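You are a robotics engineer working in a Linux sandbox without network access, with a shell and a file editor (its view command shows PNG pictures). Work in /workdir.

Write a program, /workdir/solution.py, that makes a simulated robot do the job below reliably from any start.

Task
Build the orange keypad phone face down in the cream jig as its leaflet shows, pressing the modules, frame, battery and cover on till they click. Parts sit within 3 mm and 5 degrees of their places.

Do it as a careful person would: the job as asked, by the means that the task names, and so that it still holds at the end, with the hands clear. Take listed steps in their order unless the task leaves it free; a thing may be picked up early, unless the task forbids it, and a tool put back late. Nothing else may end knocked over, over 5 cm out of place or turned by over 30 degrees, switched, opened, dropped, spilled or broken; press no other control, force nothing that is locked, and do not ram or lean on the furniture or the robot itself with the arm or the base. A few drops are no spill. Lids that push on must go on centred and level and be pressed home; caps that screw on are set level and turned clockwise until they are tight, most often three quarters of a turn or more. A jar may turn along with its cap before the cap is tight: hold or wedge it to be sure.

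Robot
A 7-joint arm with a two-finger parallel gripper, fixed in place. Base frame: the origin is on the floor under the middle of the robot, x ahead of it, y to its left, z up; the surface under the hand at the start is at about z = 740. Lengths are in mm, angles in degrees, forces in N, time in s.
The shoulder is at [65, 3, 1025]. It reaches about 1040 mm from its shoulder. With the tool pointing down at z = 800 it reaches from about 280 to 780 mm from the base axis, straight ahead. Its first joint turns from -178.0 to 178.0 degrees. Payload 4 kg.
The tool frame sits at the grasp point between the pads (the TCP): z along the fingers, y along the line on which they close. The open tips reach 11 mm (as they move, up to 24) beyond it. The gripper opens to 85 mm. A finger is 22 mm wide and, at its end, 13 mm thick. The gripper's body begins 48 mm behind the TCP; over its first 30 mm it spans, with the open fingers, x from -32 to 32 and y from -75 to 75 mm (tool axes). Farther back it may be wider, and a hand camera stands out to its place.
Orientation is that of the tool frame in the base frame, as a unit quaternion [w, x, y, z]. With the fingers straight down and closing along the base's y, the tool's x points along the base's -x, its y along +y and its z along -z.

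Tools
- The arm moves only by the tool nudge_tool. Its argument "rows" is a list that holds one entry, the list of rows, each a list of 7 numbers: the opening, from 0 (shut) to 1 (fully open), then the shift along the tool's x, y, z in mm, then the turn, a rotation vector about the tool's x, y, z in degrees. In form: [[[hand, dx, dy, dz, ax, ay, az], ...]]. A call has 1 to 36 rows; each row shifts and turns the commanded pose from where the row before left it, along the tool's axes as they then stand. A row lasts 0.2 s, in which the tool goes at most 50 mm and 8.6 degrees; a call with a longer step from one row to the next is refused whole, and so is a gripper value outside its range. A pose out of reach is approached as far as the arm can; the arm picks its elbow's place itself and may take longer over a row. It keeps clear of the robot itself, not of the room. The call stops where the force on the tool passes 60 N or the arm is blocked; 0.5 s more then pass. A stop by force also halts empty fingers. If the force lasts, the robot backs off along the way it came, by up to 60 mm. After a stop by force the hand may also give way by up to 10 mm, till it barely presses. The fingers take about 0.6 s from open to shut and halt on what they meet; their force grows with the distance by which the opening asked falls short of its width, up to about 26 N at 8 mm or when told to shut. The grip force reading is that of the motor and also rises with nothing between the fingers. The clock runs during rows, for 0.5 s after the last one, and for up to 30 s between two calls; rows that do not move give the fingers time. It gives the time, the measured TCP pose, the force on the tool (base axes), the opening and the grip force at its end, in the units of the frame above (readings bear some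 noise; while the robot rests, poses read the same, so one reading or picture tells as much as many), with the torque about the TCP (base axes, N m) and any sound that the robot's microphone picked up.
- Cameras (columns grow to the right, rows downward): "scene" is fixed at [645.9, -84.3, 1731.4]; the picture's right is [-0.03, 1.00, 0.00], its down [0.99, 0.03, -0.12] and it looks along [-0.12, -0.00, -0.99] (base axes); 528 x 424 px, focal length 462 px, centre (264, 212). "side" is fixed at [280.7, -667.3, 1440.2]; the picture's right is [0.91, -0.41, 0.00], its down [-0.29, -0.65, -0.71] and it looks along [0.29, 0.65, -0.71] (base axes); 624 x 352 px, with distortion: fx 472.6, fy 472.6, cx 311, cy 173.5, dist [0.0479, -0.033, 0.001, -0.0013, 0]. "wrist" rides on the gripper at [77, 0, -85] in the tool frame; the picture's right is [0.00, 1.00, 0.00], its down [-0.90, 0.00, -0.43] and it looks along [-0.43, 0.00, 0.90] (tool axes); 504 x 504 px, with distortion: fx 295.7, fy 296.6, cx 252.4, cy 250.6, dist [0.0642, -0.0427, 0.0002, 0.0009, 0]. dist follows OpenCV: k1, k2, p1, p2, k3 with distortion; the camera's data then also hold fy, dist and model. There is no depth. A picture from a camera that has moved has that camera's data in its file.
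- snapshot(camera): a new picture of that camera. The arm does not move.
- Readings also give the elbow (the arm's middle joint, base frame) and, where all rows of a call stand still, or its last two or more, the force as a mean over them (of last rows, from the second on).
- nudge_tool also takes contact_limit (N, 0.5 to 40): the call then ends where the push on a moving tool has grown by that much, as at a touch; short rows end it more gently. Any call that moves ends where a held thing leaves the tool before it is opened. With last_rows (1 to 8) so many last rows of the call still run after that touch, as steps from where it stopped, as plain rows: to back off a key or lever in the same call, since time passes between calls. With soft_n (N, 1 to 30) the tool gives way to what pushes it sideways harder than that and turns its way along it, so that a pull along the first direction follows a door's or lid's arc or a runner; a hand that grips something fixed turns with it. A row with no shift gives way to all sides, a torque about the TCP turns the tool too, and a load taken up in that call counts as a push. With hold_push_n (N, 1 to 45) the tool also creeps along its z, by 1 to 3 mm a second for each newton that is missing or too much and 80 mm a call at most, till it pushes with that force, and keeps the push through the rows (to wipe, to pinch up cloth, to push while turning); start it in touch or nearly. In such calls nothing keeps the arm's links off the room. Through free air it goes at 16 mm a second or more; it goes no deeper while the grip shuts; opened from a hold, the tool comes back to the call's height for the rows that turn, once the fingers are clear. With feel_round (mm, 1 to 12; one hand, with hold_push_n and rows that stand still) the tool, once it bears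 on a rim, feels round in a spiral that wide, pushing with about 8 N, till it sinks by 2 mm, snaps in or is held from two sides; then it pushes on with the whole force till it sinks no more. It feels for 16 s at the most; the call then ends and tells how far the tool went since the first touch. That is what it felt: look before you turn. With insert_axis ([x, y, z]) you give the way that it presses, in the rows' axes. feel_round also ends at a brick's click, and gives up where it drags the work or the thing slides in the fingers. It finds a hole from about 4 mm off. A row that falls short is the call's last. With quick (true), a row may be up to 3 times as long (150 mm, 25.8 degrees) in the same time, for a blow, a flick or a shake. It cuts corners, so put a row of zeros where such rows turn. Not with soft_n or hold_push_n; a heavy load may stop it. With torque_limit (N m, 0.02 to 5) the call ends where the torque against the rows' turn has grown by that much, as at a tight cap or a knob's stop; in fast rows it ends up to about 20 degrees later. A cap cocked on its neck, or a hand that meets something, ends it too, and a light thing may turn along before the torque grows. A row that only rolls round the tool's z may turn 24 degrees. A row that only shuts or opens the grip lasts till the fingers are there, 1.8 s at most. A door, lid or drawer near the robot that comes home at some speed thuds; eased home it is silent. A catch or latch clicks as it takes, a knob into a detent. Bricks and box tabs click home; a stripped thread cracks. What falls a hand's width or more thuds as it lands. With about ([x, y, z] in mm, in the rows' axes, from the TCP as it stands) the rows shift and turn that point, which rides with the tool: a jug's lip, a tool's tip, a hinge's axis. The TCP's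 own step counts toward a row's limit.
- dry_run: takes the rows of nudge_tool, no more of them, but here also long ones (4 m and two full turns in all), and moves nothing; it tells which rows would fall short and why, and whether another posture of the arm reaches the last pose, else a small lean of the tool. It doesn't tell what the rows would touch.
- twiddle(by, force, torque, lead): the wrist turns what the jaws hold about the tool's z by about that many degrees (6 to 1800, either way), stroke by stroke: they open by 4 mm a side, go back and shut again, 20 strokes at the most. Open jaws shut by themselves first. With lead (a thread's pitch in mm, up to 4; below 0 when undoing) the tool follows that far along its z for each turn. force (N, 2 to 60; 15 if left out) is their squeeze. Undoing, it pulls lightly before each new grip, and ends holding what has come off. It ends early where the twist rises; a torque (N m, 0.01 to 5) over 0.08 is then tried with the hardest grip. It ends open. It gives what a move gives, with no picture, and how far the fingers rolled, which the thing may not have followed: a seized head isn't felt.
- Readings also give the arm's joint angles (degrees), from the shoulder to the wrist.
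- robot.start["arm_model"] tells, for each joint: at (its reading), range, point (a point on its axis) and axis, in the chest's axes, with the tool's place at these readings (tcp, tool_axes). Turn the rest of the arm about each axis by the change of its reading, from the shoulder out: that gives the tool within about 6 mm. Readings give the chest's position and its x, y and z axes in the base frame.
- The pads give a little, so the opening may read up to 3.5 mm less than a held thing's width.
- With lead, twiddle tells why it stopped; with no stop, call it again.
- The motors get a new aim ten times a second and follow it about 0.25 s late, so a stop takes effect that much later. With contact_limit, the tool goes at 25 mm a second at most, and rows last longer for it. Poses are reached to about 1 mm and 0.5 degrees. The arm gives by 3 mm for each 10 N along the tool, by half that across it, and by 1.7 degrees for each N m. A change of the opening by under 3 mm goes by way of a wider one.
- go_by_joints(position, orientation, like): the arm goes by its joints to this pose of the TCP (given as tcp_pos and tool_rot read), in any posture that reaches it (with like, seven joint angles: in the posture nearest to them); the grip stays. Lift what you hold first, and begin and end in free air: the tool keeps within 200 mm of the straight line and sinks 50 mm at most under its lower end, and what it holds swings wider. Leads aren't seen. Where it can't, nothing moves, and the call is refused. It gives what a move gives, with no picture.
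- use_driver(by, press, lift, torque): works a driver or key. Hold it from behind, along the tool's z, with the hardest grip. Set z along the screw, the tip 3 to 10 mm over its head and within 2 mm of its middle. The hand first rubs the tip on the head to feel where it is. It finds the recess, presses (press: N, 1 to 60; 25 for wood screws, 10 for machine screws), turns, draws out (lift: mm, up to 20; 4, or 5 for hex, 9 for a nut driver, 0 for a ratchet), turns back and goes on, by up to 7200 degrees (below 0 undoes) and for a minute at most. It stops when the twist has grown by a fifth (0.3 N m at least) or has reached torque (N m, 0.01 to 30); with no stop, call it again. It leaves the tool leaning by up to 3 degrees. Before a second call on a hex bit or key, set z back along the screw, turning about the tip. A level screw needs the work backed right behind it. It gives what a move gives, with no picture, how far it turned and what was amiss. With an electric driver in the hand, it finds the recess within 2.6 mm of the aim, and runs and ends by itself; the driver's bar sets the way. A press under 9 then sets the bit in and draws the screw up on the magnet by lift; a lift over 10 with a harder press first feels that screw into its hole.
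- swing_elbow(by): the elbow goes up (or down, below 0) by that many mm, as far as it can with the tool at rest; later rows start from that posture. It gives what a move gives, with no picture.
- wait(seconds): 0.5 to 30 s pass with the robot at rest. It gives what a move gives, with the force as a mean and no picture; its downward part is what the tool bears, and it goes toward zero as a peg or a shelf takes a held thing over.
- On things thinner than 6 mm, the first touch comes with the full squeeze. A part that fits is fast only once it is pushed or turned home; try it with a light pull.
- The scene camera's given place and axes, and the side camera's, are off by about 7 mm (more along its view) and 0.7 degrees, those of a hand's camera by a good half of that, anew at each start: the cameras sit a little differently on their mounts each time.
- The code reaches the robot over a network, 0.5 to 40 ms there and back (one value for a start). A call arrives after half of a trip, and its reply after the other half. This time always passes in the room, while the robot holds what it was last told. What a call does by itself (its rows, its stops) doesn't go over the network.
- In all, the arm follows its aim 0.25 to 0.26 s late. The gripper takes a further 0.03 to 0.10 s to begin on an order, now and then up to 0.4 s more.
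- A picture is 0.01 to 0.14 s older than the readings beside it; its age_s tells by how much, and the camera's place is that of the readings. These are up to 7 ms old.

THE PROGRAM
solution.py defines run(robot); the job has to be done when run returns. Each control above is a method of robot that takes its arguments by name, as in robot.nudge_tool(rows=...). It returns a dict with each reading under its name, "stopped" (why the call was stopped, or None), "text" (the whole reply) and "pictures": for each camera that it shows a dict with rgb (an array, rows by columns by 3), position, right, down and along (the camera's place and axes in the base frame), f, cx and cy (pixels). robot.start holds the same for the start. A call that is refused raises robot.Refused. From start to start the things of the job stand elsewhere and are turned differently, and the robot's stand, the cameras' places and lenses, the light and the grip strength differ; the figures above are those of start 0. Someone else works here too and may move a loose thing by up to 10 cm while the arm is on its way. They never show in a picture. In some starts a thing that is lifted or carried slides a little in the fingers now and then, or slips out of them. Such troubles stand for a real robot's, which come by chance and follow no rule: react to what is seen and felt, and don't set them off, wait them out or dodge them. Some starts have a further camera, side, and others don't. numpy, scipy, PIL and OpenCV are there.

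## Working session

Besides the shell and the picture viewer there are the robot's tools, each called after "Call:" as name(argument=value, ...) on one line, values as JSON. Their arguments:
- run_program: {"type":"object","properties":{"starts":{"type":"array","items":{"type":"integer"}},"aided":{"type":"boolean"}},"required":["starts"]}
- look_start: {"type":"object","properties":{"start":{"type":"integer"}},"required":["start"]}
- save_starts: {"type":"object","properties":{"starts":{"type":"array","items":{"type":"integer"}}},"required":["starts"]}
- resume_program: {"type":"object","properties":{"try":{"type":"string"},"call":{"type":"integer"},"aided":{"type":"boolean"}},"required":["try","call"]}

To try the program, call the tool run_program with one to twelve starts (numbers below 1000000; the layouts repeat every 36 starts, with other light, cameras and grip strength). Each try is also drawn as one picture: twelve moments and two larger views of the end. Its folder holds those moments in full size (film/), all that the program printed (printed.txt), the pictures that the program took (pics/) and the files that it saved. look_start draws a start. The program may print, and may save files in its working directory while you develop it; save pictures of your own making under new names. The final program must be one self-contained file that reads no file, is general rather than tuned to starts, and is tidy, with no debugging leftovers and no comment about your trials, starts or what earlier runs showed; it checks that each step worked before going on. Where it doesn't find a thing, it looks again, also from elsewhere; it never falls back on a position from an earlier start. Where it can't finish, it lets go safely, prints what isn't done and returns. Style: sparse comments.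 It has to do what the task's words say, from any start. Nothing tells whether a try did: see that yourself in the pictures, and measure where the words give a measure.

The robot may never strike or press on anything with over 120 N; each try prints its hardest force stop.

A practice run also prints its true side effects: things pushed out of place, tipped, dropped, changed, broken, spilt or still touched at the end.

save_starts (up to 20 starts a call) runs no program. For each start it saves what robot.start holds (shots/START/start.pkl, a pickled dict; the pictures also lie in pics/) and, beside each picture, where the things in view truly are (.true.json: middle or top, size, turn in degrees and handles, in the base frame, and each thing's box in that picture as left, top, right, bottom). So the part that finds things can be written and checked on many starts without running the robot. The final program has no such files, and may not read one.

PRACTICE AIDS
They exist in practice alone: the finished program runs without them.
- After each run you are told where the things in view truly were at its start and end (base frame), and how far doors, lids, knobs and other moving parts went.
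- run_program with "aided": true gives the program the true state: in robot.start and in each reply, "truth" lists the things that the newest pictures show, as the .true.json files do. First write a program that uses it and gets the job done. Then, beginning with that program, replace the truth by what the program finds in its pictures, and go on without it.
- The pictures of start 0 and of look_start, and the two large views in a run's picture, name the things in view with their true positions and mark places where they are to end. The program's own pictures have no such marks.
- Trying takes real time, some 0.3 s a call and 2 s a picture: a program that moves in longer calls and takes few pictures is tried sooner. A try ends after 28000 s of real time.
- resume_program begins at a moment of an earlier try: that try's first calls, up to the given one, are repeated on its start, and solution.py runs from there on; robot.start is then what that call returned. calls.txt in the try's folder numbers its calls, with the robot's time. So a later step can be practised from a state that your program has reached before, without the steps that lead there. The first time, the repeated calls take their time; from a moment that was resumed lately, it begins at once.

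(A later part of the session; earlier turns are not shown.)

View /workdir/v/o.png

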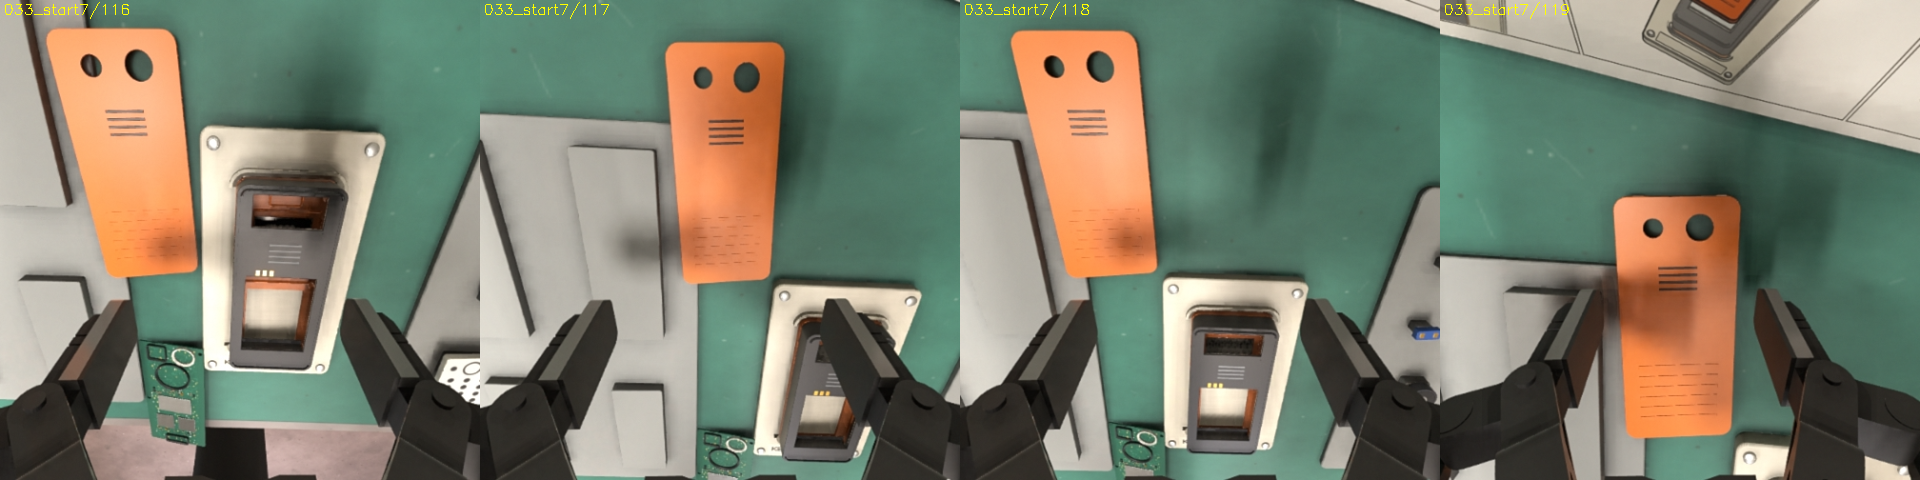

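```bash
cd /workdir && wc -l src/*.py && cat mk.py && cat ed.py && cat src/a_head.py src/e_parts.py
```

```text
   61 src/a_head.py
  146 src/b_shapes.py
  149 src/c_view.py
  202 src/c_w_search.py
  169 src/d_arm.py
  111 src/e_parts.py
  254 src/f_job.py
  413 src/g_build.py
   19 src/z_dev.py
 1524 total
import glob,sys
final='final' in sys.argv
s=''.join(open(f).read() for f in sorted(glob.glob('/workdir/src/[a-y]_*.py')))
if final: s=''.join(l for l in s.splitlines(True) if not l.rstrip().endswith('#D'))
else: s+=open('/workdir/src/z_dev.py').read()
for f in sys.argv[1:]:
    if f!='final': s+='\n\n'+open(f).read()
open('/workdir/solution.py','w').write(s);compile(s,'s','exec');print(len(s.splitlines()),'lines')
class Ed:
    def __init__(s,f): s.f='/workdir/src/'+f;s.s=open(s.f).read()
    def r(s,a,b):
        assert s.s.count(a)==1,(s.s.count(a),a)
        s.s=s.s.replace(a,b);return s
    def cut(s,a,b,new):
        i=s.s.index(a);j=s.s.index(b,i) if b else len(s.s);s.s=s.s[:i]+new+s.s[j:];return s
    def w(s): open(s.f,'w').write(s.s)
"""Assembles the keypad phone in its jig, guided by the wrist camera and by touch.

Lengths are in mm and angles in degrees. A pose is a 4 x 4 matrix. A part's own frame has its
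origin under its middle, y towards the phone's top end and z up.
"""
import functools
import itertools
import math
import operator

import cv2
import numpy as np
from scipy import fft
from scipy.spatial.transform import Rotation

first = operator.itemgetter(0)


# ---------------------------------------------------------------- geometry

def pose(x=0.0, y=0.0, z=0.0, rx=0.0, ry=0.0, rz=0.0):
    T = np.eye(4)
    T[:3, :3] = Rotation.from_rotvec([rx, ry, rz], degrees=True).as_matrix()
    T[:3, 3] = x, y, z
    return T


def inv(T):
    return np.linalg.inv(T)


def apply(T, points):
    return np.asarray(points) @ T[:3, :3].T + T[:3, 3]


def turn_of(T):
    return Rotation.from_matrix(T[:3, :3]).as_rotvec(degrees=True)


def yaw_of(T):
    return math.degrees(math.atan2(T[1, 0] - T[0, 1], T[0, 0] + T[1, 1]))


def tilt_of(T):
    return math.degrees(math.acos(np.clip(T[2, 2], -1, 1)))


def wrap(angle, period=360):
    return (angle + period / 2) % period - period / 2


def shifted(T, dx=0.0, dy=0.0, dz=0.0):
    return pose(dx, dy, dz) @ T


def raised(T, z):
    return shifted(T, dz=max(0.0, z - T[2, 3]))


def gap(A, B):
    return float(np.linalg.norm(A[:2, 3] - B[:2, 3]))


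# ---------------------------------------------------------------- how each part is handled

TRAY_HEIGHT, JIG_HEIGHT, NEST_HEIGHT = 5, 8, 12
FLOORS = (0, TRAY_HEIGHT, NEST_HEIGHT)
# Points on a finger, over the way that it closes: across it, outward from the part, and up from its tip.
FINGERTIP = np.array([(x, y, 0) for x in (-11, -5.5, 0, 5.5, 11) for y in (0, 4.5, 9, 13)])
FINGER = np.vstack([FINGERTIP, [(x, y, z) for x in (-7, 0, 7) for y, z in ((15, 0), (22, 15), (32, 30))]])
PAD = np.array([(x, -2.5, z) for x in range(-9, 10, 3) for z in np.arange(0, 6, 0.2)])


def on_fingers(points, tool, width):
    """Places points given like FINGER on both fingers of a tool that closes on a width."""
    return np.array([apply(tool, (points + (0, width / 2, -tip_reach(width))) * (1, side, -1)) for side in (-1, 1)])


class Grip:
    """The pads close across a width, with their tips at x, y, z of the part. A final grip serves to fit it."""

    def __init__(self, turn, x, y, z, width, lean, roll=0.0, final=False):
        self.tool = pose(x, y, z, rz=90 + turn) @ pose(rx=roll) @ pose(ry=-lean) @ pose(z=tip_reach(width)) @ DOWNWARD
        self.width, self.final, self.depth = width, final, math.inf
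        self.label = (turn, *(round(float(v), 1) for v in (x, y, z, width, lean, roll)))  #D

    def bite(self, shape, top):
        """How far the fingers reach down over sides that end at top."""
        pads = on_fingers(PAD, self.tool, self.width)
        touching = (shape.distance(pads[..., :2]) < 0) & (pads[..., 2] < top)
        return float((touching * PAD[:, 2]).max(axis=1).min())

    def likeness(self, other):
        same_line = abs(self.tool[:3, 1] @ other.tool[:3, 1]) > 0.9 and gap(self.tool, other.tool) < 10
        return same_line * (1 + np.allclose(self.tool[:3, :3], other.tool[:3, :3], atol=0.1))


class Part:
    """
    seat: its place in the phone. tips: the fingertips' height on it; the pads begin 2 mm above them.
    hover: the height over its seat at which it is still free. rim: the height over its seat at which the fingertips
    meet the phone. spot: a flat place to press on. spare: the part whose vacated nest serves for a change of grip.
    """

    def __init__(self, seat, tips, hover, rim, turn=0, offset=(0, 0), snaps=False, spot=None, spare=None):
        self.seat, self.tips, self.hover, self.rim = pose(*seat), tips, hover, rim
        self.turn, self.offset, self.snaps, self.spot, self.spare = turn, offset, snaps, spot, spare


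PARTS = {
    "housing": Part((0, 0, 0), 0.6, 5.5, 0.0),
    "keypad": Part((0, -31.8, 0), 2.3, 4.5, 4.3, spot=(0, 0, 6.1)),
    "display": Part((0, 22.1, 2), 0.6, 4.0, 2.4, spot=(0, 0, 4.1)),
    "earpiece": Part((0, 54, 2), 0.8, 5.0, 4.3, turn=90, spot=(0, 0, 4.2), spare="keypad"),
    "board": Part((0, 0, 6.8), -1.2, 5.0, -2.3, spot=(0, -7, 1.8)),
    "speaker": Part((0, 26.6, 7.9), 2.2, 3.5, 1.6, snaps=True, spot=(0, 0, 6.8), spare="keypad"),
    "buzzer": Part((0, -53.1, 7.8), 0.7, 3.5, 1.6, snaps=True, spot=(0, 0, 5.1), spare="keypad"),
    "camera": Part((-10.5, 50.1, 7.8), 1.9, 3.5, 1.6, offset=(0, 2), snaps=True, spot=(0, 0, 8.1), spare="keypad"),
    "lamp": Part((10.5, 50.1, 7.8), 2.8, 3.5, 1.6, turn=-55, offset=(3.3, 2.3), snaps=True, spot=(0, 0, 8.3), spare="keypad"),
    "frame": Part((0, 0, 5), 6.0, 7.0, 0.0, snaps=True, spot=(0, 25, 12.2), spare="housing"),
    "battery": Part((0, -18.2, 10.5), 5.4, 8.0, 6.7, snaps=True, spot=(0, 0, 9.1)),
    "cover": Part((0, 0, 17.9), 0.8, 4.5, 0.0, snaps=True, spot=(0, 0, 3.8), spare="housing"),
}
# The two trays, with the places of some of their nests.
TRAYS = {
    Shape(5, 180, Face("grey", 0, 0, 5, 170, 272, wall=5)):
        {"keypad": pose(-40, -95, rz=3), "display": pose(40, -95, rz=-4), "battery": pose(40, -10, rz=4)},
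    Shape(5, 180, Face("grey", 0, 0, 5, 180, 312, wall=5)):
        {"housing": pose(-45, -80), "board": pose(45, -80, rz=-2), "cover": pose(45, 80), "frame": pose(-45, 80)},
}
# What else the fingers can close on, where a part's two edges are out of reach: turn, x, y, width, foot and top.
HANDLES = {
    "housing": [(90, 0, -59.9, 8.2, -1.2, 1.9), (0, -23.4, -32, 9.3, -1.2, 1.9), (0, 23.4, -32, 9.3, -1.2, 1.9)],
    "board": [(0, 0, 26.6, 28.4, 1.2, 2.6), (0, 0, -6.9, 27.8, 1.2, 2.3)],
    "frame": [(90, 0, -55.2, 17.5, 6, 12.2), (0, -24.2, -10, 7.5, 6, 12.2), (0, 24.2, -10, 7.5, 6, 12.2)],
}
PEDESTALS = {name: Face("grey", 0, 0, 0, 0.72 * SHAPES[name].w, 0.72 * SHAPES[name].h) for name in PARTS}


def grip_places(name, shape):
    """Where the pads may close on a part, as (cost, turn, x, y, width, foot, top, final)."""
    part, upright = PARTS[name], shape is SHAPES[name]
    if shape.long:
        for y, turn in itertools.product((0, -20, 20, -38, 38, -54, 54), (0, 180)):
            final = upright and not turn and (not y or name in ("frame", "cover") and abs(y) < 40)
            yield abs(y) / 20 + turn / 180, turn, 0, y, shape.w, part.tips, shape.top, final
    else:
        if upright:
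            yield 0, part.turn, *part.offset, shape.h if part.turn == 90 else shape.w, part.tips, shape.top, True
        skews = (0, -15, 15) if shape.small and shape.period else (0,)
        for turn in range(-180, 180, 90 if shape.period else 30):
            width, length = (shape.h, shape.w) if turn % 180 and shape.period else (shape.w, shape.h if shape.period else 6)
            for share, skew in itertools.product((0, -0.3, 0.3, -0.55, 0.55, -0.8, 0.8), skews):
                x, y, _ = apply(pose(rz=turn + skew), (0, share * (length / 2 + 8), 0))
                yield 1 + 3 * abs(share) + abs(skew) / 5, turn + skew, x, y, width, min(part.tips, 0.6), shape.top, False
    for (turn, *place), half_turn in itertools.product(HANDLES.get(name, ()) if upright else (), (0, -180)):
        yield 3 + (place[2] < 8), turn + half_turn, *place, False


def grips_for(name, shape, T):
    """The ways to take a part that lies at T, as (cost, grip, top of what it closes on), the plainest first."""
    ways = []
    for cost, turn, x, y, width, foot, top, final in grip_places(name, shape):
        slope = np.degrees(np.arctan2(inv(T @ pose(rz=90 + turn))[:2, 2], T[2, 2])).round()
        leans = {0, -4, 4, -8, 8, -12, 12, -slope[0], *((-25, 25) if shape.small else ())}
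        for lean, roll in itertools.product(leans, {0, *np.clip(-slope[1] / [1, 2], -15, 15)}):
            within = shape.long and width < shape.w
            tips = foot + within * math.radians(11 * abs(lean) + (width / 2 + 13) * abs(roll))
            direct = final and not lean and not roll
            ways.append((cost + 4 * (not direct) + min(abs(lean), 15) / 3 + abs(roll) / 6, top, turn, x, y, tips, width, lean, roll, direct))
    for cost, top, *way in sorted(ways, key=first):
        yield cost, Grip(*way), top
```

```bash
cd /workdir && cat src/f_job.py
```

```text
# ---------------------------------------------------------------- finding things

LANDMARKS = ("keypad", "display", "battery")
SURVEY = [(520, 40, 5), (520, 310, 5), (680, 310, 12), (680, 40, 12), (680, -230, 12), (520, -230, 5)]
SURVEY_SHIFTS = [(0, 0), (-50, -70), (-30, 70)]
CARRY_HEIGHT, SAFE_HEIGHT, KIT_MARGIN = 36, 100, 23


class Bench:
    """Knows where the things are, and moves the hand about to look at them."""

    def __init__(self, robot):
        self.robot, self.arm, self.mount = robot, Arm(robot), Mount()
        self.table, self.tray = 740.0, np.eye(4)
        self.where, self.nests, self.trays = {}, {}, {}
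        self.showing, self.handled, self.fitted, self.misses = dict(SHAPES), set(), [], []
        self.held = self.grip = self.hold = self.phone = None

    def upset(self, name):
        return self.showing[name] is not SHAPES[name]

    def floor_at(self, name, points, margin=1.5):
        """The height of what lies under or over points, apart from the named thing. Things count as larger by margin."""
        solids = [(shape.faces[0], T) for shape, T in self.trays.items()]
        solids += [(PEDESTALS[other], T) for other, T in self.nests.items()]
        solids += [(self.showing[other].faces[0], T) for other, T in self.where.items() if other != name]
        floor = np.full(points.shape[:-1], self.table)
        for face, T in solids:
            own = apply(inv(T), points)
            distance = face.distance(own[..., :2])
            top = face.z - 2.5 * (distance < -3.5) * (face is SHAPES["housing"].faces[0])
            floor = np.maximum(floor, (distance < margin) * (points[..., 2] + (top - own[..., 2]) / max(T[2, 2], 0.5)))
        return floor

    def buried(self, name, shape, T):
        """Whether a small part would lie inside something else, whose own features must have passed for it."""
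        middle = apply(T, (0, 0, shape.height / 2))
        return shape.small and self.floor_at(name, middle, -0.5) > middle[2] + 0.5

    def outside(self, points):
        """How far each point lies outside the ground that the kit takes up."""
        kit = [p for shape, T in self.trays.items() for p in apply(T, shape.corners)]
        kit = kit or apply(self.tray, [(x, y, 0) for x in (-105, 105) for y in (-105, 105)])
        hull = cv2.convexHull(np.float32(kit)[:, :2].copy())
        return np.array([max(0.0, -cv2.pointPolygonTest(hull, (x, y), True)) for x, y, _ in points])

    def clear_height(self, tool):
        """The TCP's height at which the fingers and their load clear what stands on the table."""
        reach = tip_reach(85 * self.arm.hand)
        points = np.array([(x, y * (43 * self.arm.hand + 13), reach) for x in (-11, 11) for y in (-1, 1)])
        if self.held:
            points = np.vstack([points, apply(self.hold, self.showing[self.held].corners)])
        points = apply(tool, points)
        height = CARRY_HEIGHT if self.outside(points).max() < KIT_MARGIN else SAFE_HEIGHT
        level = max([self.table + height] + [apply(T, self.showing[name].corners)[:, 2].max() + 8
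                                             for name, T in self.where.items() if name != self.held])
        return tool[2, 3] + level - points[:, 2].min()

    def travel(self, target):
        ends = self.arm.aim, target
        level = max(self.clear_height(between(*ends, share)) for share in np.linspace(0, 1, 9))
        self.arm.move(*[raised(tool, level) for tool in ends], target, pace=25 if self.held else 35)
        if 2.5 < self.arm.miss(target) < 20:
            self.arm.aim = self.arm.pose.copy()
            self.arm.move(target)

    def snapshot(self):
        self.arm.read(self.robot.wait(seconds=0.5))
        reply = self.robot.snapshot(camera="wrist")
        note_picture(self, reply)  #D
        return View(reply["pictures"]["wrist"], self.arm.pose[:3, 3], self.arm.opening, self.mount)

    def view_from(self, tool):
        self.arm.hand = 1.0
        self.travel(raised(tool, self.clear_height(tool)))
        return self.snapshot()

    def look(self, shape, T, aside=0.0, height=None, ahead=0.22):
        point = apply(T, (0, 0, shape.top))
        point[2] = max(point[2], self.table + 14)
        height = height or max(125, 1.15 * shape.h + 5)
        return self.view_from(vantage(point, height, azimuth(point) / 2, ahead * height, aside))

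    def survey(self, dx, dy):
        return [self.view_from(pose(x + dx, y + dy, self.table + 330, ry=-pitch) @ DOWNWARD @ pose(*-CAMERA[:3, 3]))
                for x, y, pitch in SURVEY]

    def stance(self, name, loose):
        """The height at which to seek a thing's foot, and the freedom to give its pose in a single view."""
        if name == "jig":
            return self.table, LEVEL
        if loose:
            return self.table + NEST_HEIGHT / 2, LEVEL if SHAPES[name].small else FREE
        return self.table + NEST_HEIGHT, LEVEL

    def candidates(self, name, views, loose=False, near=None, least=0.05):
        """Where the views may show a thing, the likeliest first. Matches on other things, or far off, count for less."""
        found, shapes = [], [SHAPES[name], *(UPSET[name] if loose and SHAPES[name].small else ())]
        for view, shape in itertools.product(views, shapes):
            for merit, T in sightings(view, shape, *self.stance(name, loose), yaw_of(self.tray), count=6 if loose and shape.small else 2):
                if merit < 0.13 or not -12 < T[2, 3] - self.table < 35 or tilt_of(T) > 40:
                    continue
                if any(SHAPES[other].distance(apply(inv(place), T[:3, 3])[:2]) < (0 if shape.small else 4)
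                       for other, place in {**self.nests, **self.where}.items() if other not in (name, "jig")):
                    merit *= 0.6
                if near is not None:
                    merit /= 1 + (gap(T, near) / 200) ** 4
                if self.trays:
                    merit /= 1 + (self.outside([T[:3, 3]])[0] / 110) ** 4
                found.append((merit, T))
        found.sort(key=first, reverse=True)
        distinct = [item for i, item in enumerate(found) if all(gap(item[1], T) > 15 for _, T in found[:i])]
        note("  cand", name, [(round(m, 2), S(T)) for m, T in distinct[:2]])  #D
        return [T for merit, T in distinct[:4] if merit > least]

    def guesses(self, name):
        """Places to look for a thing: where it last was, then what ever wider searches turn up."""
        shape, last = SHAPES[name], self.where.get(name)
        if last is not None:
            yield last
            views = [self.look(shape, last, aside, 230, ahead) for aside, ahead in ((-60, 0.25), (60, 0.25), (0, 0.6))]
            yield from self.candidates(name, views, True, last)
        for shift in reversed(SURVEY_SHIFTS):
            yield from self.candidates(name, self.survey(*shift), True)

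    def measure(self, name, guess):
        """From two close views: the shape that a thing shows, and its pose. None if it isn't there."""
        upright, views, found, results = SHAPES[name], [], [], []
        shapes, slack = [upright, *UPSET.get(name, ())], self.stance(name, True)[1]
        for aside in (0, -55 if guess[1, 3] > 0 else 55):
            views.append(self.look(upright, guess, aside))
            found += [(merit / (1 + (gap(T, guess) / (upright.h + 10)) ** 2), shape, views[-1], T) for shape in shapes
                      for merit, T in sightings(views[-1], shape, guess[2, 3], slack, yaw_of(self.tray), guess[:3, 3])
                      if merit > 0.13]
            if not found:
                return None
            guess = max(found, key=first)[-1]
        floors = [self.table + height for height in ((0,) if name == "jig" else FLOORS)]
        for shape in shapes:
            sighted = [(view, T) for _, seen, view, T in found
                       if gap(T, guess) < upright.h / 2 + 6 and (seen is shape or not upright.small)]
            if not sighted:
                continue
            T, agree = stereo_fit(views, shape, sighted, LEVEL if name == "jig" else FREE, floors)
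            colour = max(colour_match(view, shape, T) for view in views)
            marks = marks_shown(views, shape, T) if upright.small and shape is upright else 0
            note("  measured", name, shapes.index(shape), S(T), round(agree, 2), round(colour, 2), round(marks, 2), self.buried(name, shape, T))  #D
            sure = agree > {SHAPES["frame"]: 0.66, UNDERSIDE: 0.6}.get(shape, 0.5) and colour > 0.3
            if sure and T[2, 3] < self.table + 40 and not self.buried(name, shape, T):
                results.append((agree * colour * (1 + marks), shape, T))
        return max(results, key=first)[1:] if results else None

    def doubt(self, name, shape, T):
        """Upset modules look plain, and shadows pass for them: those that the fingers missed, or a third view denies, are in doubt."""
        if shape is SHAPES[name] or not shape.small:
            return 0.0
        doubt = sum(gap(T, place) < 12 for place in self.misses) / 2
        if shape.faces[0].colour == "dark" and doubt < 1:
            view = self.look(shape, T, 55 if T[1, 3] > 0 else -55, ahead=-0.1)
            seen, agree = fit([view], shape, T, LEVEL, (3, 2, 1.5))
            note("  third", round(gap(seen, T), 1), round(agree, 2), round(colour_match(view, shape, seen), 2))  #D
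            doubt += gap(seen, T) > 2.5 or agree < 0.45 or colour_match(view, shape, seen) < 0.62
        return doubt

    def locate(self, name):
        found = []
        for guess in self.guesses(name):
            result = all(gap(guess, T) > 8 for *_, T in found) and self.measure(name, guess)
            if result:
                found.append((self.doubt(name, *result), *result))
                if found[-1][0] < 1:
                    break
        if not found:
            raise Unfinished(f"the {name} is nowhere to be seen")
        _, self.showing[name], T = min(found, key=first)
        self.where[name] = T
        if name in self.nests and gap(T, self.nests[name]) < 5 and self.on_nest(T) and name not in self.handled:
            self.nests[name] = T
        note("  located", name, self.upset(name), S(T))  #D
        return T

    def on_nest(self, T):
        return abs(T[2, 3] - self.table - NEST_HEIGHT) < 0.5 and tilt_of(T) < 1

    def correct_height(self, dz):
        """The camera, and so all that it has seen, is higher by dz than was thought."""
        self.mount.place = pose(z=-dz) @ self.mount.place
        for poses in (self.where, self.nests, self.trays):
            poses.update({name: shifted(T, dz=dz) for name, T in poses.items()})

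    def calibrate(self):
        """Works out where the camera sits by viewing the same parts with the hand turned different ways."""
        point, heading = self.tray[:3, 3], yaw_of(self.tray) + 90
        views = [self.view_from(vantage(point, height, heading + turn, ahead))
                 for height, turn, ahead in ((160, -80, 35), (160, 80, 35), (140, 0, 10), (230, 0, 140))]
        poses, edges = self.where, []
        for name, guess in poses.items():
            for view in views:
                for merit, T in sightings(view, SHAPES[name], guess[2, 3], FREE, centre=guess[:3, 3], count=1):
                    if merit > 0.3:
                        edges.append((name, Edges(view, SHAPES[name], T, 2)))
        if len({e.view for _, e in edges}) < len(views):
            return None
        for softness in (50, 15, 4, 2):
            poses = adjust(self.mount, poses, edges, softness)
        for reach in (3, 2, 1.5):
            edges = [(name, Edges(e.view, SHAPES[name], poses[name], reach)) for name, e in edges]
            poses = adjust(self.mount, poses, edges, 0.6 * reach)
        agree = np.concatenate([(np.abs(e.misfit(poses[name])) < 0.8) & (e.weight > 0) for name, e in edges]).mean()
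        self.where.update(poses)
        self.correct_height(self.table + NEST_HEIGHT - np.median([poses[name][2, 3] for name in dict(edges)]))
        note("calibrated", (inv(CAMERA) @ self.mount.place)[:3, 3], turn_of(inv(CAMERA) @ self.mount.place), round(agree, 2), len(edges), [S(self.where[n]) for n in poses])  #D
        return views if agree > 0.6 else None

    def take_stock(self):
        for shift in SURVEY_SHIFTS:
            self.mount.place, self.where, views = CAMERA, {}, self.survey(*shift)
            self.where = {name: T for name in LANDMARKS for T in self.candidates(name, views)[:1]}
            if len(self.where) > 1:
                mean = np.mean(list(self.where.values()), axis=0)
                self.tray = pose(*mean[:3, 3], rz=yaw_of(mean))
                closer = self.calibrate()
                if closer:
                    break
        else:
            raise Unfinished("the tray of modules is nowhere to be seen")
        views += closer[-1:]
        for name in sorted(set(PARTS) - {"frame", *self.where}, key=lambda name: (-SHAPES[name].h, name)):
            found = self.candidates(name, views, near=self.tray @ pose(y=80) if SHAPES[name].small else None, least=0.21)
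            self.where[name] = found[0] if found else self.locate(name)
        self.nests = {name: pose(*T[:2, 3], self.table + NEST_HEIGHT, rz=yaw_of(T)) for name, T in self.where.items()}
        for shape, places in TRAYS.items():
            seeds = [shifted(self.nests[name], dz=-NEST_HEIGHT) @ inv(place) for name, place in places.items() if name in self.nests]
            fits = [fit(views, shape, seed) for seed in seeds]
            T = self.trays[shape] = max(fits, key=lambda item: item[1] - 0.01 * min(gap(item[0], seed) for seed in seeds))[0]
            note("tray", [(S(T), round(a, 2)) for T, a in fits], [S(T) for T in seeds])  #D
            self.nests.update({name: shifted(T @ place, dz=NEST_HEIGHT) for name, place in places.items() if name not in self.nests})
        for name, near in (("jig", (self.nests["speaker"] + self.nests["board"]) / 2), ("frame", None)):
            found = self.candidates(name, views, True, near, least=0.3)
            self.where[name] = found[0] if found else self.locate(name)
        note("stock", {n: S(T) for n, T in self.where.items()})  #D

    def hidden_by(self, names):
        def covered(points, view):
            hidden = np.zeros(len(points), bool)
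            for name in names:
                own, eye = apply(inv(self.where[name]), points), apply(inv(self.where[name]), view.camera[:3, 3])
                for z in (0, SHAPES[name].top):
                    share = np.clip((z - own[:, 2:]) / (eye[2] - own[:, 2:]), 0, 1)
                    hidden |= SHAPES[name].distance((own + share * (eye - own))[:, :2]) < 0.8
            return hidden
        return covered
```

```bash
cd /workdir && cat src/g_build.py
```

```text
# ---------------------------------------------------------------- building the phone

class Builder(Bench):
    def trespass(self, tool, width):
        """A cost for a hand that is low over the ground beyond the trays."""
        hand = apply(tool, [(x, y * (49 + 0.35 * width), -44) for x in (-32, 32) for y in (-1, 1)] + [(95, 0, -70)])
        low = np.clip((self.table + SAFE_HEIGHT - 10 - hand[:, 2]) / 15, 0, 1)
        return max(0.0, ((self.outside(hand) - KIT_MARGIN) * low).max()) / 4

    def rest_for(self, name):
        """Where to put a part down for a change of grip. An upset module goes where there is room to tip it over."""
        if self.upset(name) and SHAPES[name].small:
            return self.nests["housing"] @ pose(rz=90)
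        nest = self.nests[PARTS[name].spare if PARTS[name].spare in self.fitted else name]
        return pose(*nest[:3, 3], rz=yaw_of(self.nests[name]))

    def choose_grip(self, name, to_seat, failed):
        """The best grip on a part where it lies. The fingers stay above whatever is beside it."""
        shape, T, best = self.showing[name], self.where[name], (np.inf, None)
        for cost, grip, top in grips_for(name, shape, T):
            if cost > best[0]:
                break
            fingers = on_fingers(FINGER, T @ grip.tool, grip.width)
            lift = max(0.0, (self.floor_at(name, fingers) + 0.3 - fingers[..., 2]).max())
            grip.tool = inv(T) @ shifted(T @ grip.tool, dz=lift)
            if grip.final and not (to_seat and lift < 0.2 and (self.on_nest(T) or not shape.small)):
                grip.final, cost = False, cost + 4
            grip.depth = grip.bite(shape, top)
            cost += lift / 2 + 2 * max(0.0, 3.2 - grip.depth) ** 2 + 2 * sum(map(grip.likeness, failed))
            if cost < best[0]:
                goal = self.phone @ PARTS[name].seat if grip.final else self.rest_for(name)
                cost += strain(T @ grip.tool) + strain(goal @ grip.tool) + self.trespass(T @ grip.tool, grip.width)
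                best = min(best, (cost, grip), key=first)
        note("  grip", best[1].label, best[1].final, "cost", round(best[0], 1), "bite", round(best[1].depth, 1))  #D
        return best[1]

    def awkwardness(self, name, T):
        """A cost for a part that is pushed to T: where it can't sink flat on the ground, or leaves the fingers no room."""
        shape, flat = self.showing[name], pose(*T[:2, 3], rz=yaw_of(T))
        under = self.floor_at(name, apply(flat, shape.grid))
        level = min(np.median(under), apply(T, shape.grid)[:, 2].min() + 1)
        beside = [on_fingers(FINGER, flat @ Grip(0, 0, y * shape.h, 0, shape.w, 0).tool, shape.w) for y in (-0.38, 0, 0.38)]
        bite = level + shape.top - 0.3 - (self.floor_at(name, np.array(beside)) - FINGER[:, 2]).max(axis=(1, 2)).min()
        return ((under.max() - level) / 2 + 2 * np.clip(3.2 - bite, 0, 4) ** 2
                + max(0.0, self.outside(apply(T, shape.corners)).max() - KIT_MARGIN) / 4)

    def shoves(self, name):
        """The ways to push a part along one of its axes with shut fingers, as (cost, tool, shift)."""
        shape, T = self.showing[name], self.where[name]
        body = apply(T, shape.grid)
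        sunk = max(0.0, (self.floor_at(name, body, 0) - body[:, 2]).max())
        for turn, aside in itertools.product((0, 90, 180, 270), (0, -4, 4, -8, 8, -13, 13)):
            length = shape.h if turn % 180 else shape.w
            edge = apply(T @ pose(rz=turn), [(-length / 2, aside + dy, shape.top) for dy in (-8, 0, 8)])
            way = pose(rz=yaw_of(T) + turn)[:3, 0]
            heading = azimuth(edge[1]) + wrap(yaw_of(T) + turn - azimuth(edge[1]), 180)
            tool = pose(*edge[1] - 16 * way, rz=heading) @ pose(z=tip_reach(0)) @ DOWNWARD
            tips, level = on_fingers(FINGERTIP, tool, 0), 0.0
            for distance in range(0, 140, 7):
                shift = distance * way
                level = max(level, self.floor_at(name, tips + shift).max() + 0.8)
                overlap, start = edge[:, 2].max() - level, shifted(tool, dz=level - edge[1, 2])
                blocked = (self.floor_at(name, body + shift, 0) - body[:, 2]).max() > sunk + 1.5
                if overlap < 1 or blocked and distance > 7 or overreach(start) or overreach(shifted(start, *shift)):
                    break
                if distance:
                    cost = distance / 25 + abs(aside) / 4 + 3 * max(0.0, 2.5 - overlap) + 10 * blocked + self.trespass(start, 0)
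                    yield cost + self.awkwardness(name, shifted(T, *shift)), start, shift

    def shove(self, name):
        """Pushes a part that gives the fingers no hold to a better place."""
        arm, T = self.arm, self.where[name]
        cost, tool, shift = min(self.shoves(name), key=first, default=(0, None, None))
        if tool is None:
            return
        note("  shove", shift, S(tool @ DOWNWARD), round(cost, 1), round(self.awkwardness(name, T), 1))  #D
        way = shift / np.linalg.norm(shift)
        arm.hand = 0.0
        self.travel(shifted(tool, dz=20))
        arm.move(shifted(tool, dz=4), pace=2.5, contact_limit=3)
        arm.sound(5, 0.8)
        start = arm.pose
        arm.nudge(arm.steps(arm.aim, shifted(arm.aim, *shift + 5 * way), pace=3), contact_limit=5)
        self.where[name] = shifted(T, *(arm.pose - start)[:2, 3])
        arm.move(shifted(arm.aim, *-3 * way), soft_n=30, pace=2)
        arm.withdraw(20)

    def holding(self):
        return self.arm.opening > max(self.grip.width - 3.5, 0.4 * self.grip.width)

    def grope(self, target, grip):
        """Feels for the ground beside a part and shuts the fingers. On a thin edge they keep bearing on the ground."""
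        arm = self.arm

        def sound(clearance):
            closing = (tip_reach(grip.width) - tip_reach(arm.opening)) * -target[2, 2]
            return arm.sound(max(0.0, arm.aim[2, 3] - target[2, 3]) + closing + 1, closing + clearance)

        arm.move(shifted(target, dz=5), pace=2.5, contact_limit=3)
        arm.settle(shifted(target, dz=5), (0.7, 0.7, 1.0))
        touched = sound(0.5)
        arm.set_opening(grip.width + 2.5)
        bearing = touched and sound(0.5 * (grip.depth > 2.5)) and grip.depth <= 2.5
        if bearing:
            arm.push(1.5, calls=1)
        arm.set_opening(*(max(0, grip.width + extra) for extra in (-1, -5, -9)), bearing=bearing)

    def pick(self, name, grip):
        arm, shape, T = self.arm, self.showing[name], self.where[name]
        self.misses.append(T)
        arm.hand = hand_for(grip.width + 11)
        approach = T @ grip.tool @ pose(z=-shape.height - 6)
        self.travel(approach)
        if arm.miss(approach) > 3:
            raise Mishap(f"the {name} is out of reach this way")
        seen, agree = fit([self.snapshot()], shape, T, (50, 50, 0, 0, 0, 0 if shape.small else 50), (4, 3, 2, 1.5))
        note("  before", S(inv(T) @ seen), round(agree, 2))  #D
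        if agree < 0.4 or gap(seen, T) > 2:
            raise Mishap(f"the {name} is no longer where it was")
        T = self.where[name] = shifted(T, *(seen[:3, 3] - T[:3, 3]) / 2)
        target = T @ grip.tool
        self.handled.add(name)
        if grip.final or self.on_nest(T) and not self.upset(name):
            arm.move(target @ pose(z=-1), pace=2.5, contact_limit=3)
            arm.settle(target, (1.0, 0.7, 0.4))
            arm.set_opening(*(max(0, grip.width + extra) for extra in (2, -1.5, -5, -9)))
        else:
            self.grope(target, grip)
        off = inv(target) @ arm.pose
        self.held, self.grip = name, grip
        self.hold = inv(grip.tool @ pose(off[0, 3], 0, off[2, 3], ry=turn_of(off)[1]))
        note("  shut", arm.opening, arm.force, off[:3, 3])  #D
        if not self.holding() or arm.opening > grip.width + 2:
            self.release()
            raise Mishap(f"the grip on the {name} missed")
        self.lift(name)
        self.misses.clear()

    def lift(self, name):
        arm, start = self.arm, self.arm.aim
        arm.withdraw(12)
        if not self.holding():
            raise Mishap(f"the {name} slipped out")
        if not self.grip.final:
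            arm.nudge([STILL] * 5)
            note("  weigh", arm.force)  #D
            if arm.force[2] < -1:
                arm.move(start, pace=2, soft_n=30)
                self.release()
                raise Mishap(f"the fingers caught more than the {name}")

    def release(self):
        """Opens the fingers a little, where they are, and draws them off."""
        arm, name, width = self.arm, self.held, max(self.arm.opening, self.grip.width)
        if self.holding():
            self.where[name] = arm.pose @ self.hold
        arm.set_opening(width - 2.5, width + 1, width + 4.5)
        self.held = None
        arm.withdraw(self.showing[name].height + 6)

    def set_down(self, goal):
        over = goal @ inv(self.hold) @ pose(z=-4)
        lowest = on_fingers(FINGER, over, self.grip.width)[..., 2].min()
        over = shifted(over, dz=max(0.0, self.table + NEST_HEIGHT + 2.5 - lowest))
        self.travel(shifted(over, dz=6))
        self.arm.move(over, pace=2.5, contact_limit=3)
        self.arm.push(2.5, calls=5)
        note("  down", S(inv(goal) @ self.arm.pose @ self.hold), self.arm.opening)  #D
        self.arm.ease()
        self.release()

    def let_go(self):
        """Frees the hand after a mishap."""
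        for _ in range(3):
            try:
                if self.held and not self.holding():
                    start, end = self.where[self.held], self.arm.pose @ self.hold
                    midway = end + (start - end) * min(0.7, 70 / (gap(start, end) + 1))
                    self.where[self.held] = pose(*midway[:2, 3], self.table + NEST_HEIGHT / 2, rz=yaw_of(start))
                    self.held = None
                self.arm.withdraw(12)
                if self.held:
                    self.set_down(self.rest_for(self.held))
                return
            except Mishap as why:
                print(why)
        if self.held:
            self.arm.push(2.5, calls=8)
            self.release()

    def check_hold(self, name):
        """Measures how the part sits between the pads."""
        shape, view = SHAPES[name], self.snapshot()
        expected = view.tool @ self.hold
        T, agree = fit([view], shape, expected, (50, 50, 0, 0, 0, 0 if shape.small else 50))
        slid = gap(T, expected) > (1.5 if shape.small else 2.5)
        note("  hold", S(inv(expected) @ T), round(agree, 2), self.arm.opening)  #D
        if not shape.small:
            tipped, more = fit([view], shape, T, (50, 50, 20, 20, 0, 50))
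            off = inv(T) @ tipped
            slid |= more > agree + 0.12 and (tilt_of(off) > 2.5 or abs(off[2, 3]) > 1.3)
            note("  hold free", S(off), round(more, 2))  #D
        if slid or agree < (0.35 if shape.small else 0.55) or not self.holding():
            raise Mishap(f"the {name} has slid in the fingers")
        if agree > 0.65:
            self.hold = inv(view.tool) @ T

    def insert(self, name):
        arm, part, snaps = self.arm, PARTS[name], self.arm.snaps
        seat = self.phone @ part.seat
        self.travel(shifted(seat @ inv(self.hold), dz=part.hover + 7))
        self.check_hold(name)
        for dx, dy in ((0, -0.3), (0, 0.4), (0, -1), (0.7, -0.3), (-0.7, -0.3), (0, 1.1), (0, -1.7)):
            over = seat @ pose(dx, dy, part.hover) @ inv(self.hold)
            arm.move(over, pace=4)
            arm.settle(over, (0.3, 0.3, 1.0))
            note("  hover", S(inv(seat) @ arm.pose @ self.hold))  #D
            arm.push(3)
            note("  push3", S(inv(seat) @ arm.pose @ self.hold), arm.force)  #D
            arm.push(6)
            note("  push6", S(inv(seat) @ arm.pose @ self.hold), arm.force, arm.snaps - snaps)  #D
            home = arm.snaps > snaps or min((inv(seat) @ arm.pose @ self.hold)[2, 3], arm.tips - seat[2, 3] - part.rim) < 0.5
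            arm.ease()
            if not self.holding():
                raise Mishap(f"the {name} slipped out")
            if home:
                self.release()
                return
            arm.move(arm.aim @ pose(z=-3), soft_n=30, pace=2)
        raise Mishap(f"the {name} does not go in")

    def press(self, name, forces):
        """Presses on a part with shut fingers, no harder than it takes to snap. Tells how high it then stands."""
        arm, snaps = self.arm, self.arm.snaps
        spot = self.phone @ PARTS[name].seat @ pose(*PARTS[name].spot, rz=90)
        arm.hand = 0.0
        self.travel(spot @ pose(z=tip_reach(0) + 5) @ DOWNWARD)
        for force in forces:
            arm.push(force)
            height = arm.tips - spot[2, 3]
            note("  press", force, round(height, 2), arm.force, arm.snaps - snaps)  #D
            if arm.snaps > snaps:
                break
        arm.ease()
        arm.withdraw(10)
        return height

    def inspect(self, name):
        """Looks whether a part lies on its seat, and brings the phone's pose up to date."""
        view = self.look(SHAPES["housing"], self.phone @ pose(z=PARTS[name].seat[2, 3]))
        seat = self.phone @ PARTS[name].seat
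        T, agree = refit(view, SHAPES[name], seat)
        turned = abs(wrap(yaw_of(T) - yaw_of(seat)))
        note("  inspect", S(inv(seat) @ T), round(agree, 2), round(colour_match(view, SHAPES[name], T), 2))  #D
        if agree < 0.4 or gap(T, seat) > 2 or turned > (6 if SHAPES[name].small else 2.5):
            return False
        self.where[name] = T
        order = self.fitted + [name]
        base = [other for other in order if SHAPES[other].long][-1]
        expected = shifted(self.phone @ PARTS[base].seat, *(T - seat)[:2, 3] * (1 if base == name else 0.5))
        T, agree = refit(view, SHAPES[base], expected, self.hidden_by(order[order.index(base) + 1:]))
        note("  base", base, S(inv(self.phone @ PARTS[base].seat) @ T), round(agree, 2))  #D
        if agree > 0.5:
            self.phone = T @ inv(PARTS[base].seat)
        return True

    def secure(self, name, snaps):
        """Makes sure that a part which has been let go on its seat is home."""
        part = PARTS[name]
        seen = self.inspect(name)
        if part.snaps and self.arm.snaps > snaps:
            return True
        if not seen or not part.spot:
            return seen
        height = self.press(name, (4, 8, 14, 22, 30) if part.snaps else (4,))
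        home = self.arm.snaps > snaps if part.snaps else height < 0.6
        return self.inspect(name) and home or part.snaps and home

    def roll(self, grips, goals):
        """Tips the frame a quarter turn, by the grip and to the goal that suit the arm best."""
        def cost(pair):
            tools = [T @ pair[0].tool for T in (self.where["frame"], pair[1])]
            return sum(strain(tool) + 10 * max(0.0, tilt_of(tool @ DOWNWARD) - 55) for tool in tools)

        grip, goal = min(itertools.product(grips, goals), key=cost)
        note("  roll", grip.label, round(cost((grip, goal)), 1))  #D
        self.pick("frame", grip)
        self.set_down(goal)

    def turn_over(self):
        """Stands the upturned frame on its long side in the empty jig, and takes it on from there with a new grip."""
        jig = self.locate("jig") @ pose(z=JIG_HEIGHT)
        on_edge = [jig @ pose(z=UNDERSIDE.w / 2, ry=turn) @ pose(z=-UNDERSIDE.top / 2) for turn in (-90, 90)]
        self.roll([Grip(turn, 0, -63, 11.7, 2, 48) for turn in (-90, 90)], on_edge)
        self.where["frame"], self.showing["frame"] = self.where["frame"] @ FLIP, SHAPES["frame"]
        self.roll([Grip(turn, 0, -55.2, 14.5, 17.5, 48) for turn in (-90, 90)], [place @ pose(rz=turn) for place in (self.nests["frame"], jig) for turn in (180, 0)])

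    def tip_over(self, name):
        """Turns an upset module onto its next face. It is held by the pads' corners, with the hand leaning far over."""
        shape, rest, T = self.showing[name], self.rest_for(name), self.where[name]
        turned = wrap(yaw_of(T) - yaw_of(rest), shape.period) if shape.period else 0
        self.where[name] = pose(*T[:3, 3], rz=yaw_of(rest) + turned)
        self.pick(name, Grip(0, 0, 8, 9.9, shape.w, 60))
        self.set_down(rest @ pose(0, -3, shape.height / 2, rx=-80) @ pose(z=-shape.height / 2))
        self.where[name] = rest

    def on_rest(self, name):
        shape, rest, T = self.showing[name], self.rest_for(name), self.where[name]
        return gap(T, rest) < 14 and (not shape.period or abs(wrap(yaw_of(T) - yaw_of(rest), shape.period)) < 25)

    def tidy_frame(self):
        """A frame that lies about goes on its own nest, right side up, before the work begins."""
        failed, nest = [], self.nests["frame"]
        for _ in range(10):
            try:
                T = self.locate("frame")
                if gap(T, nest) > 12 or abs(wrap(yaw_of(T) - yaw_of(nest))) > 10:
                    failed.append(self.choose_grip("frame", False, failed))
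                    self.pick("frame", failed[-1])
                    self.set_down(nest)
                    failed.pop()
                elif self.upset("frame"):
                    self.turn_over()
                else:
                    return
            except Mishap as why:
                print(why)
                self.let_go()
        raise Unfinished("the frame could not be moved out of the way")

    def find_seat(self):
        """Measures the jig by sight, and its height by touch."""
        arm, jig = self.arm, self.locate("jig")
        view = self.snapshot()

        def darkness(y):
            lines = [[(x, y + dy, JIG_HEIGHT) for x in range(-28, 29)] for dy in (0, 6.5 * np.sign(y))]
            label, margin = view.sample(view.project(apply(jig, lines))).mean(axis=(1, 2))
            return 1 - label / margin

        note("  label", round(darkness(-77.5), 2), round(darkness(77.5), 2))  #D
        if darkness(77.5) > darkness(-77.5):
            self.where["jig"] = jig = jig @ pose(rz=180)
        arm.hand = 0.0
        self.travel(jig @ pose(z=JIG_HEIGHT + tip_reach(0) + 8, rz=90) @ DOWNWARD)
        if not arm.push(3, calls=4):
            raise Unfinished("the jig was not felt where it was seen")
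        dz = arm.tips + 0.1 - self.table - JIG_HEIGHT
        note("  touch", round(dz, 2))  #D
        arm.withdraw(10)
        self.correct_height(dz)
        self.table += dz
        self.phone = self.where["jig"] @ pose(z=JIG_HEIGHT)

    def fit_part(self, name):
        failed = []
        for _ in range(20):
            try:
                T, snaps = self.locate(name), self.arm.snaps
                if self.upset(name) and SHAPES[name].small and self.on_rest(name):
                    self.tip_over(name)
                    continue
                if not self.upset(name) and gap(T, self.phone @ PARTS[name].seat) < 2 and self.secure(name, snaps):
                    return
                grip = self.choose_grip(name, True, failed)
                failed.append(grip)
                if not SHAPES[name].small and len(failed) % 3 == (1 if grip.depth < 0.7 else 0):
                    self.shove(name)
                    continue
                self.pick(name, grip)
                failed.clear()
                if not grip.final:
                    self.set_down(self.rest_for(name))
                    continue
                self.insert(name)
                if self.secure(name, snaps):
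                    return
                print(f"the {name} is not home yet")
            except Mishap as why:
                print(why)
                self.let_go()
        raise Unfinished(f"the {name} could not be fitted")

    def build(self):
        self.arm.face_forward()
        self.take_stock()
        self.tidy_frame()
        self.find_seat()
        for name in PARTS:
            note("==", name)  #D
            self.fit_part(name)
            self.fitted.append(name)

    def stand_clear(self):
        if self.held:
            self.let_go()
        self.arm.move(raised(self.arm.aim, self.table + 150))


def run(robot):
    builder = Builder(robot)
    try:
        builder.build()
    except (Mishap, Unfinished, robot.Refused) as why:
        print(f"Stopped: {why}. Not fitted: {', '.join(name for name in PARTS if name not in builder.fitted)}.")
    else:
        print("The phone is built.")
    try:
        builder.stand_clear()
    except (Mishap, robot.Refused) as why:
        print(f"The hand could not be raised: {why}")
```

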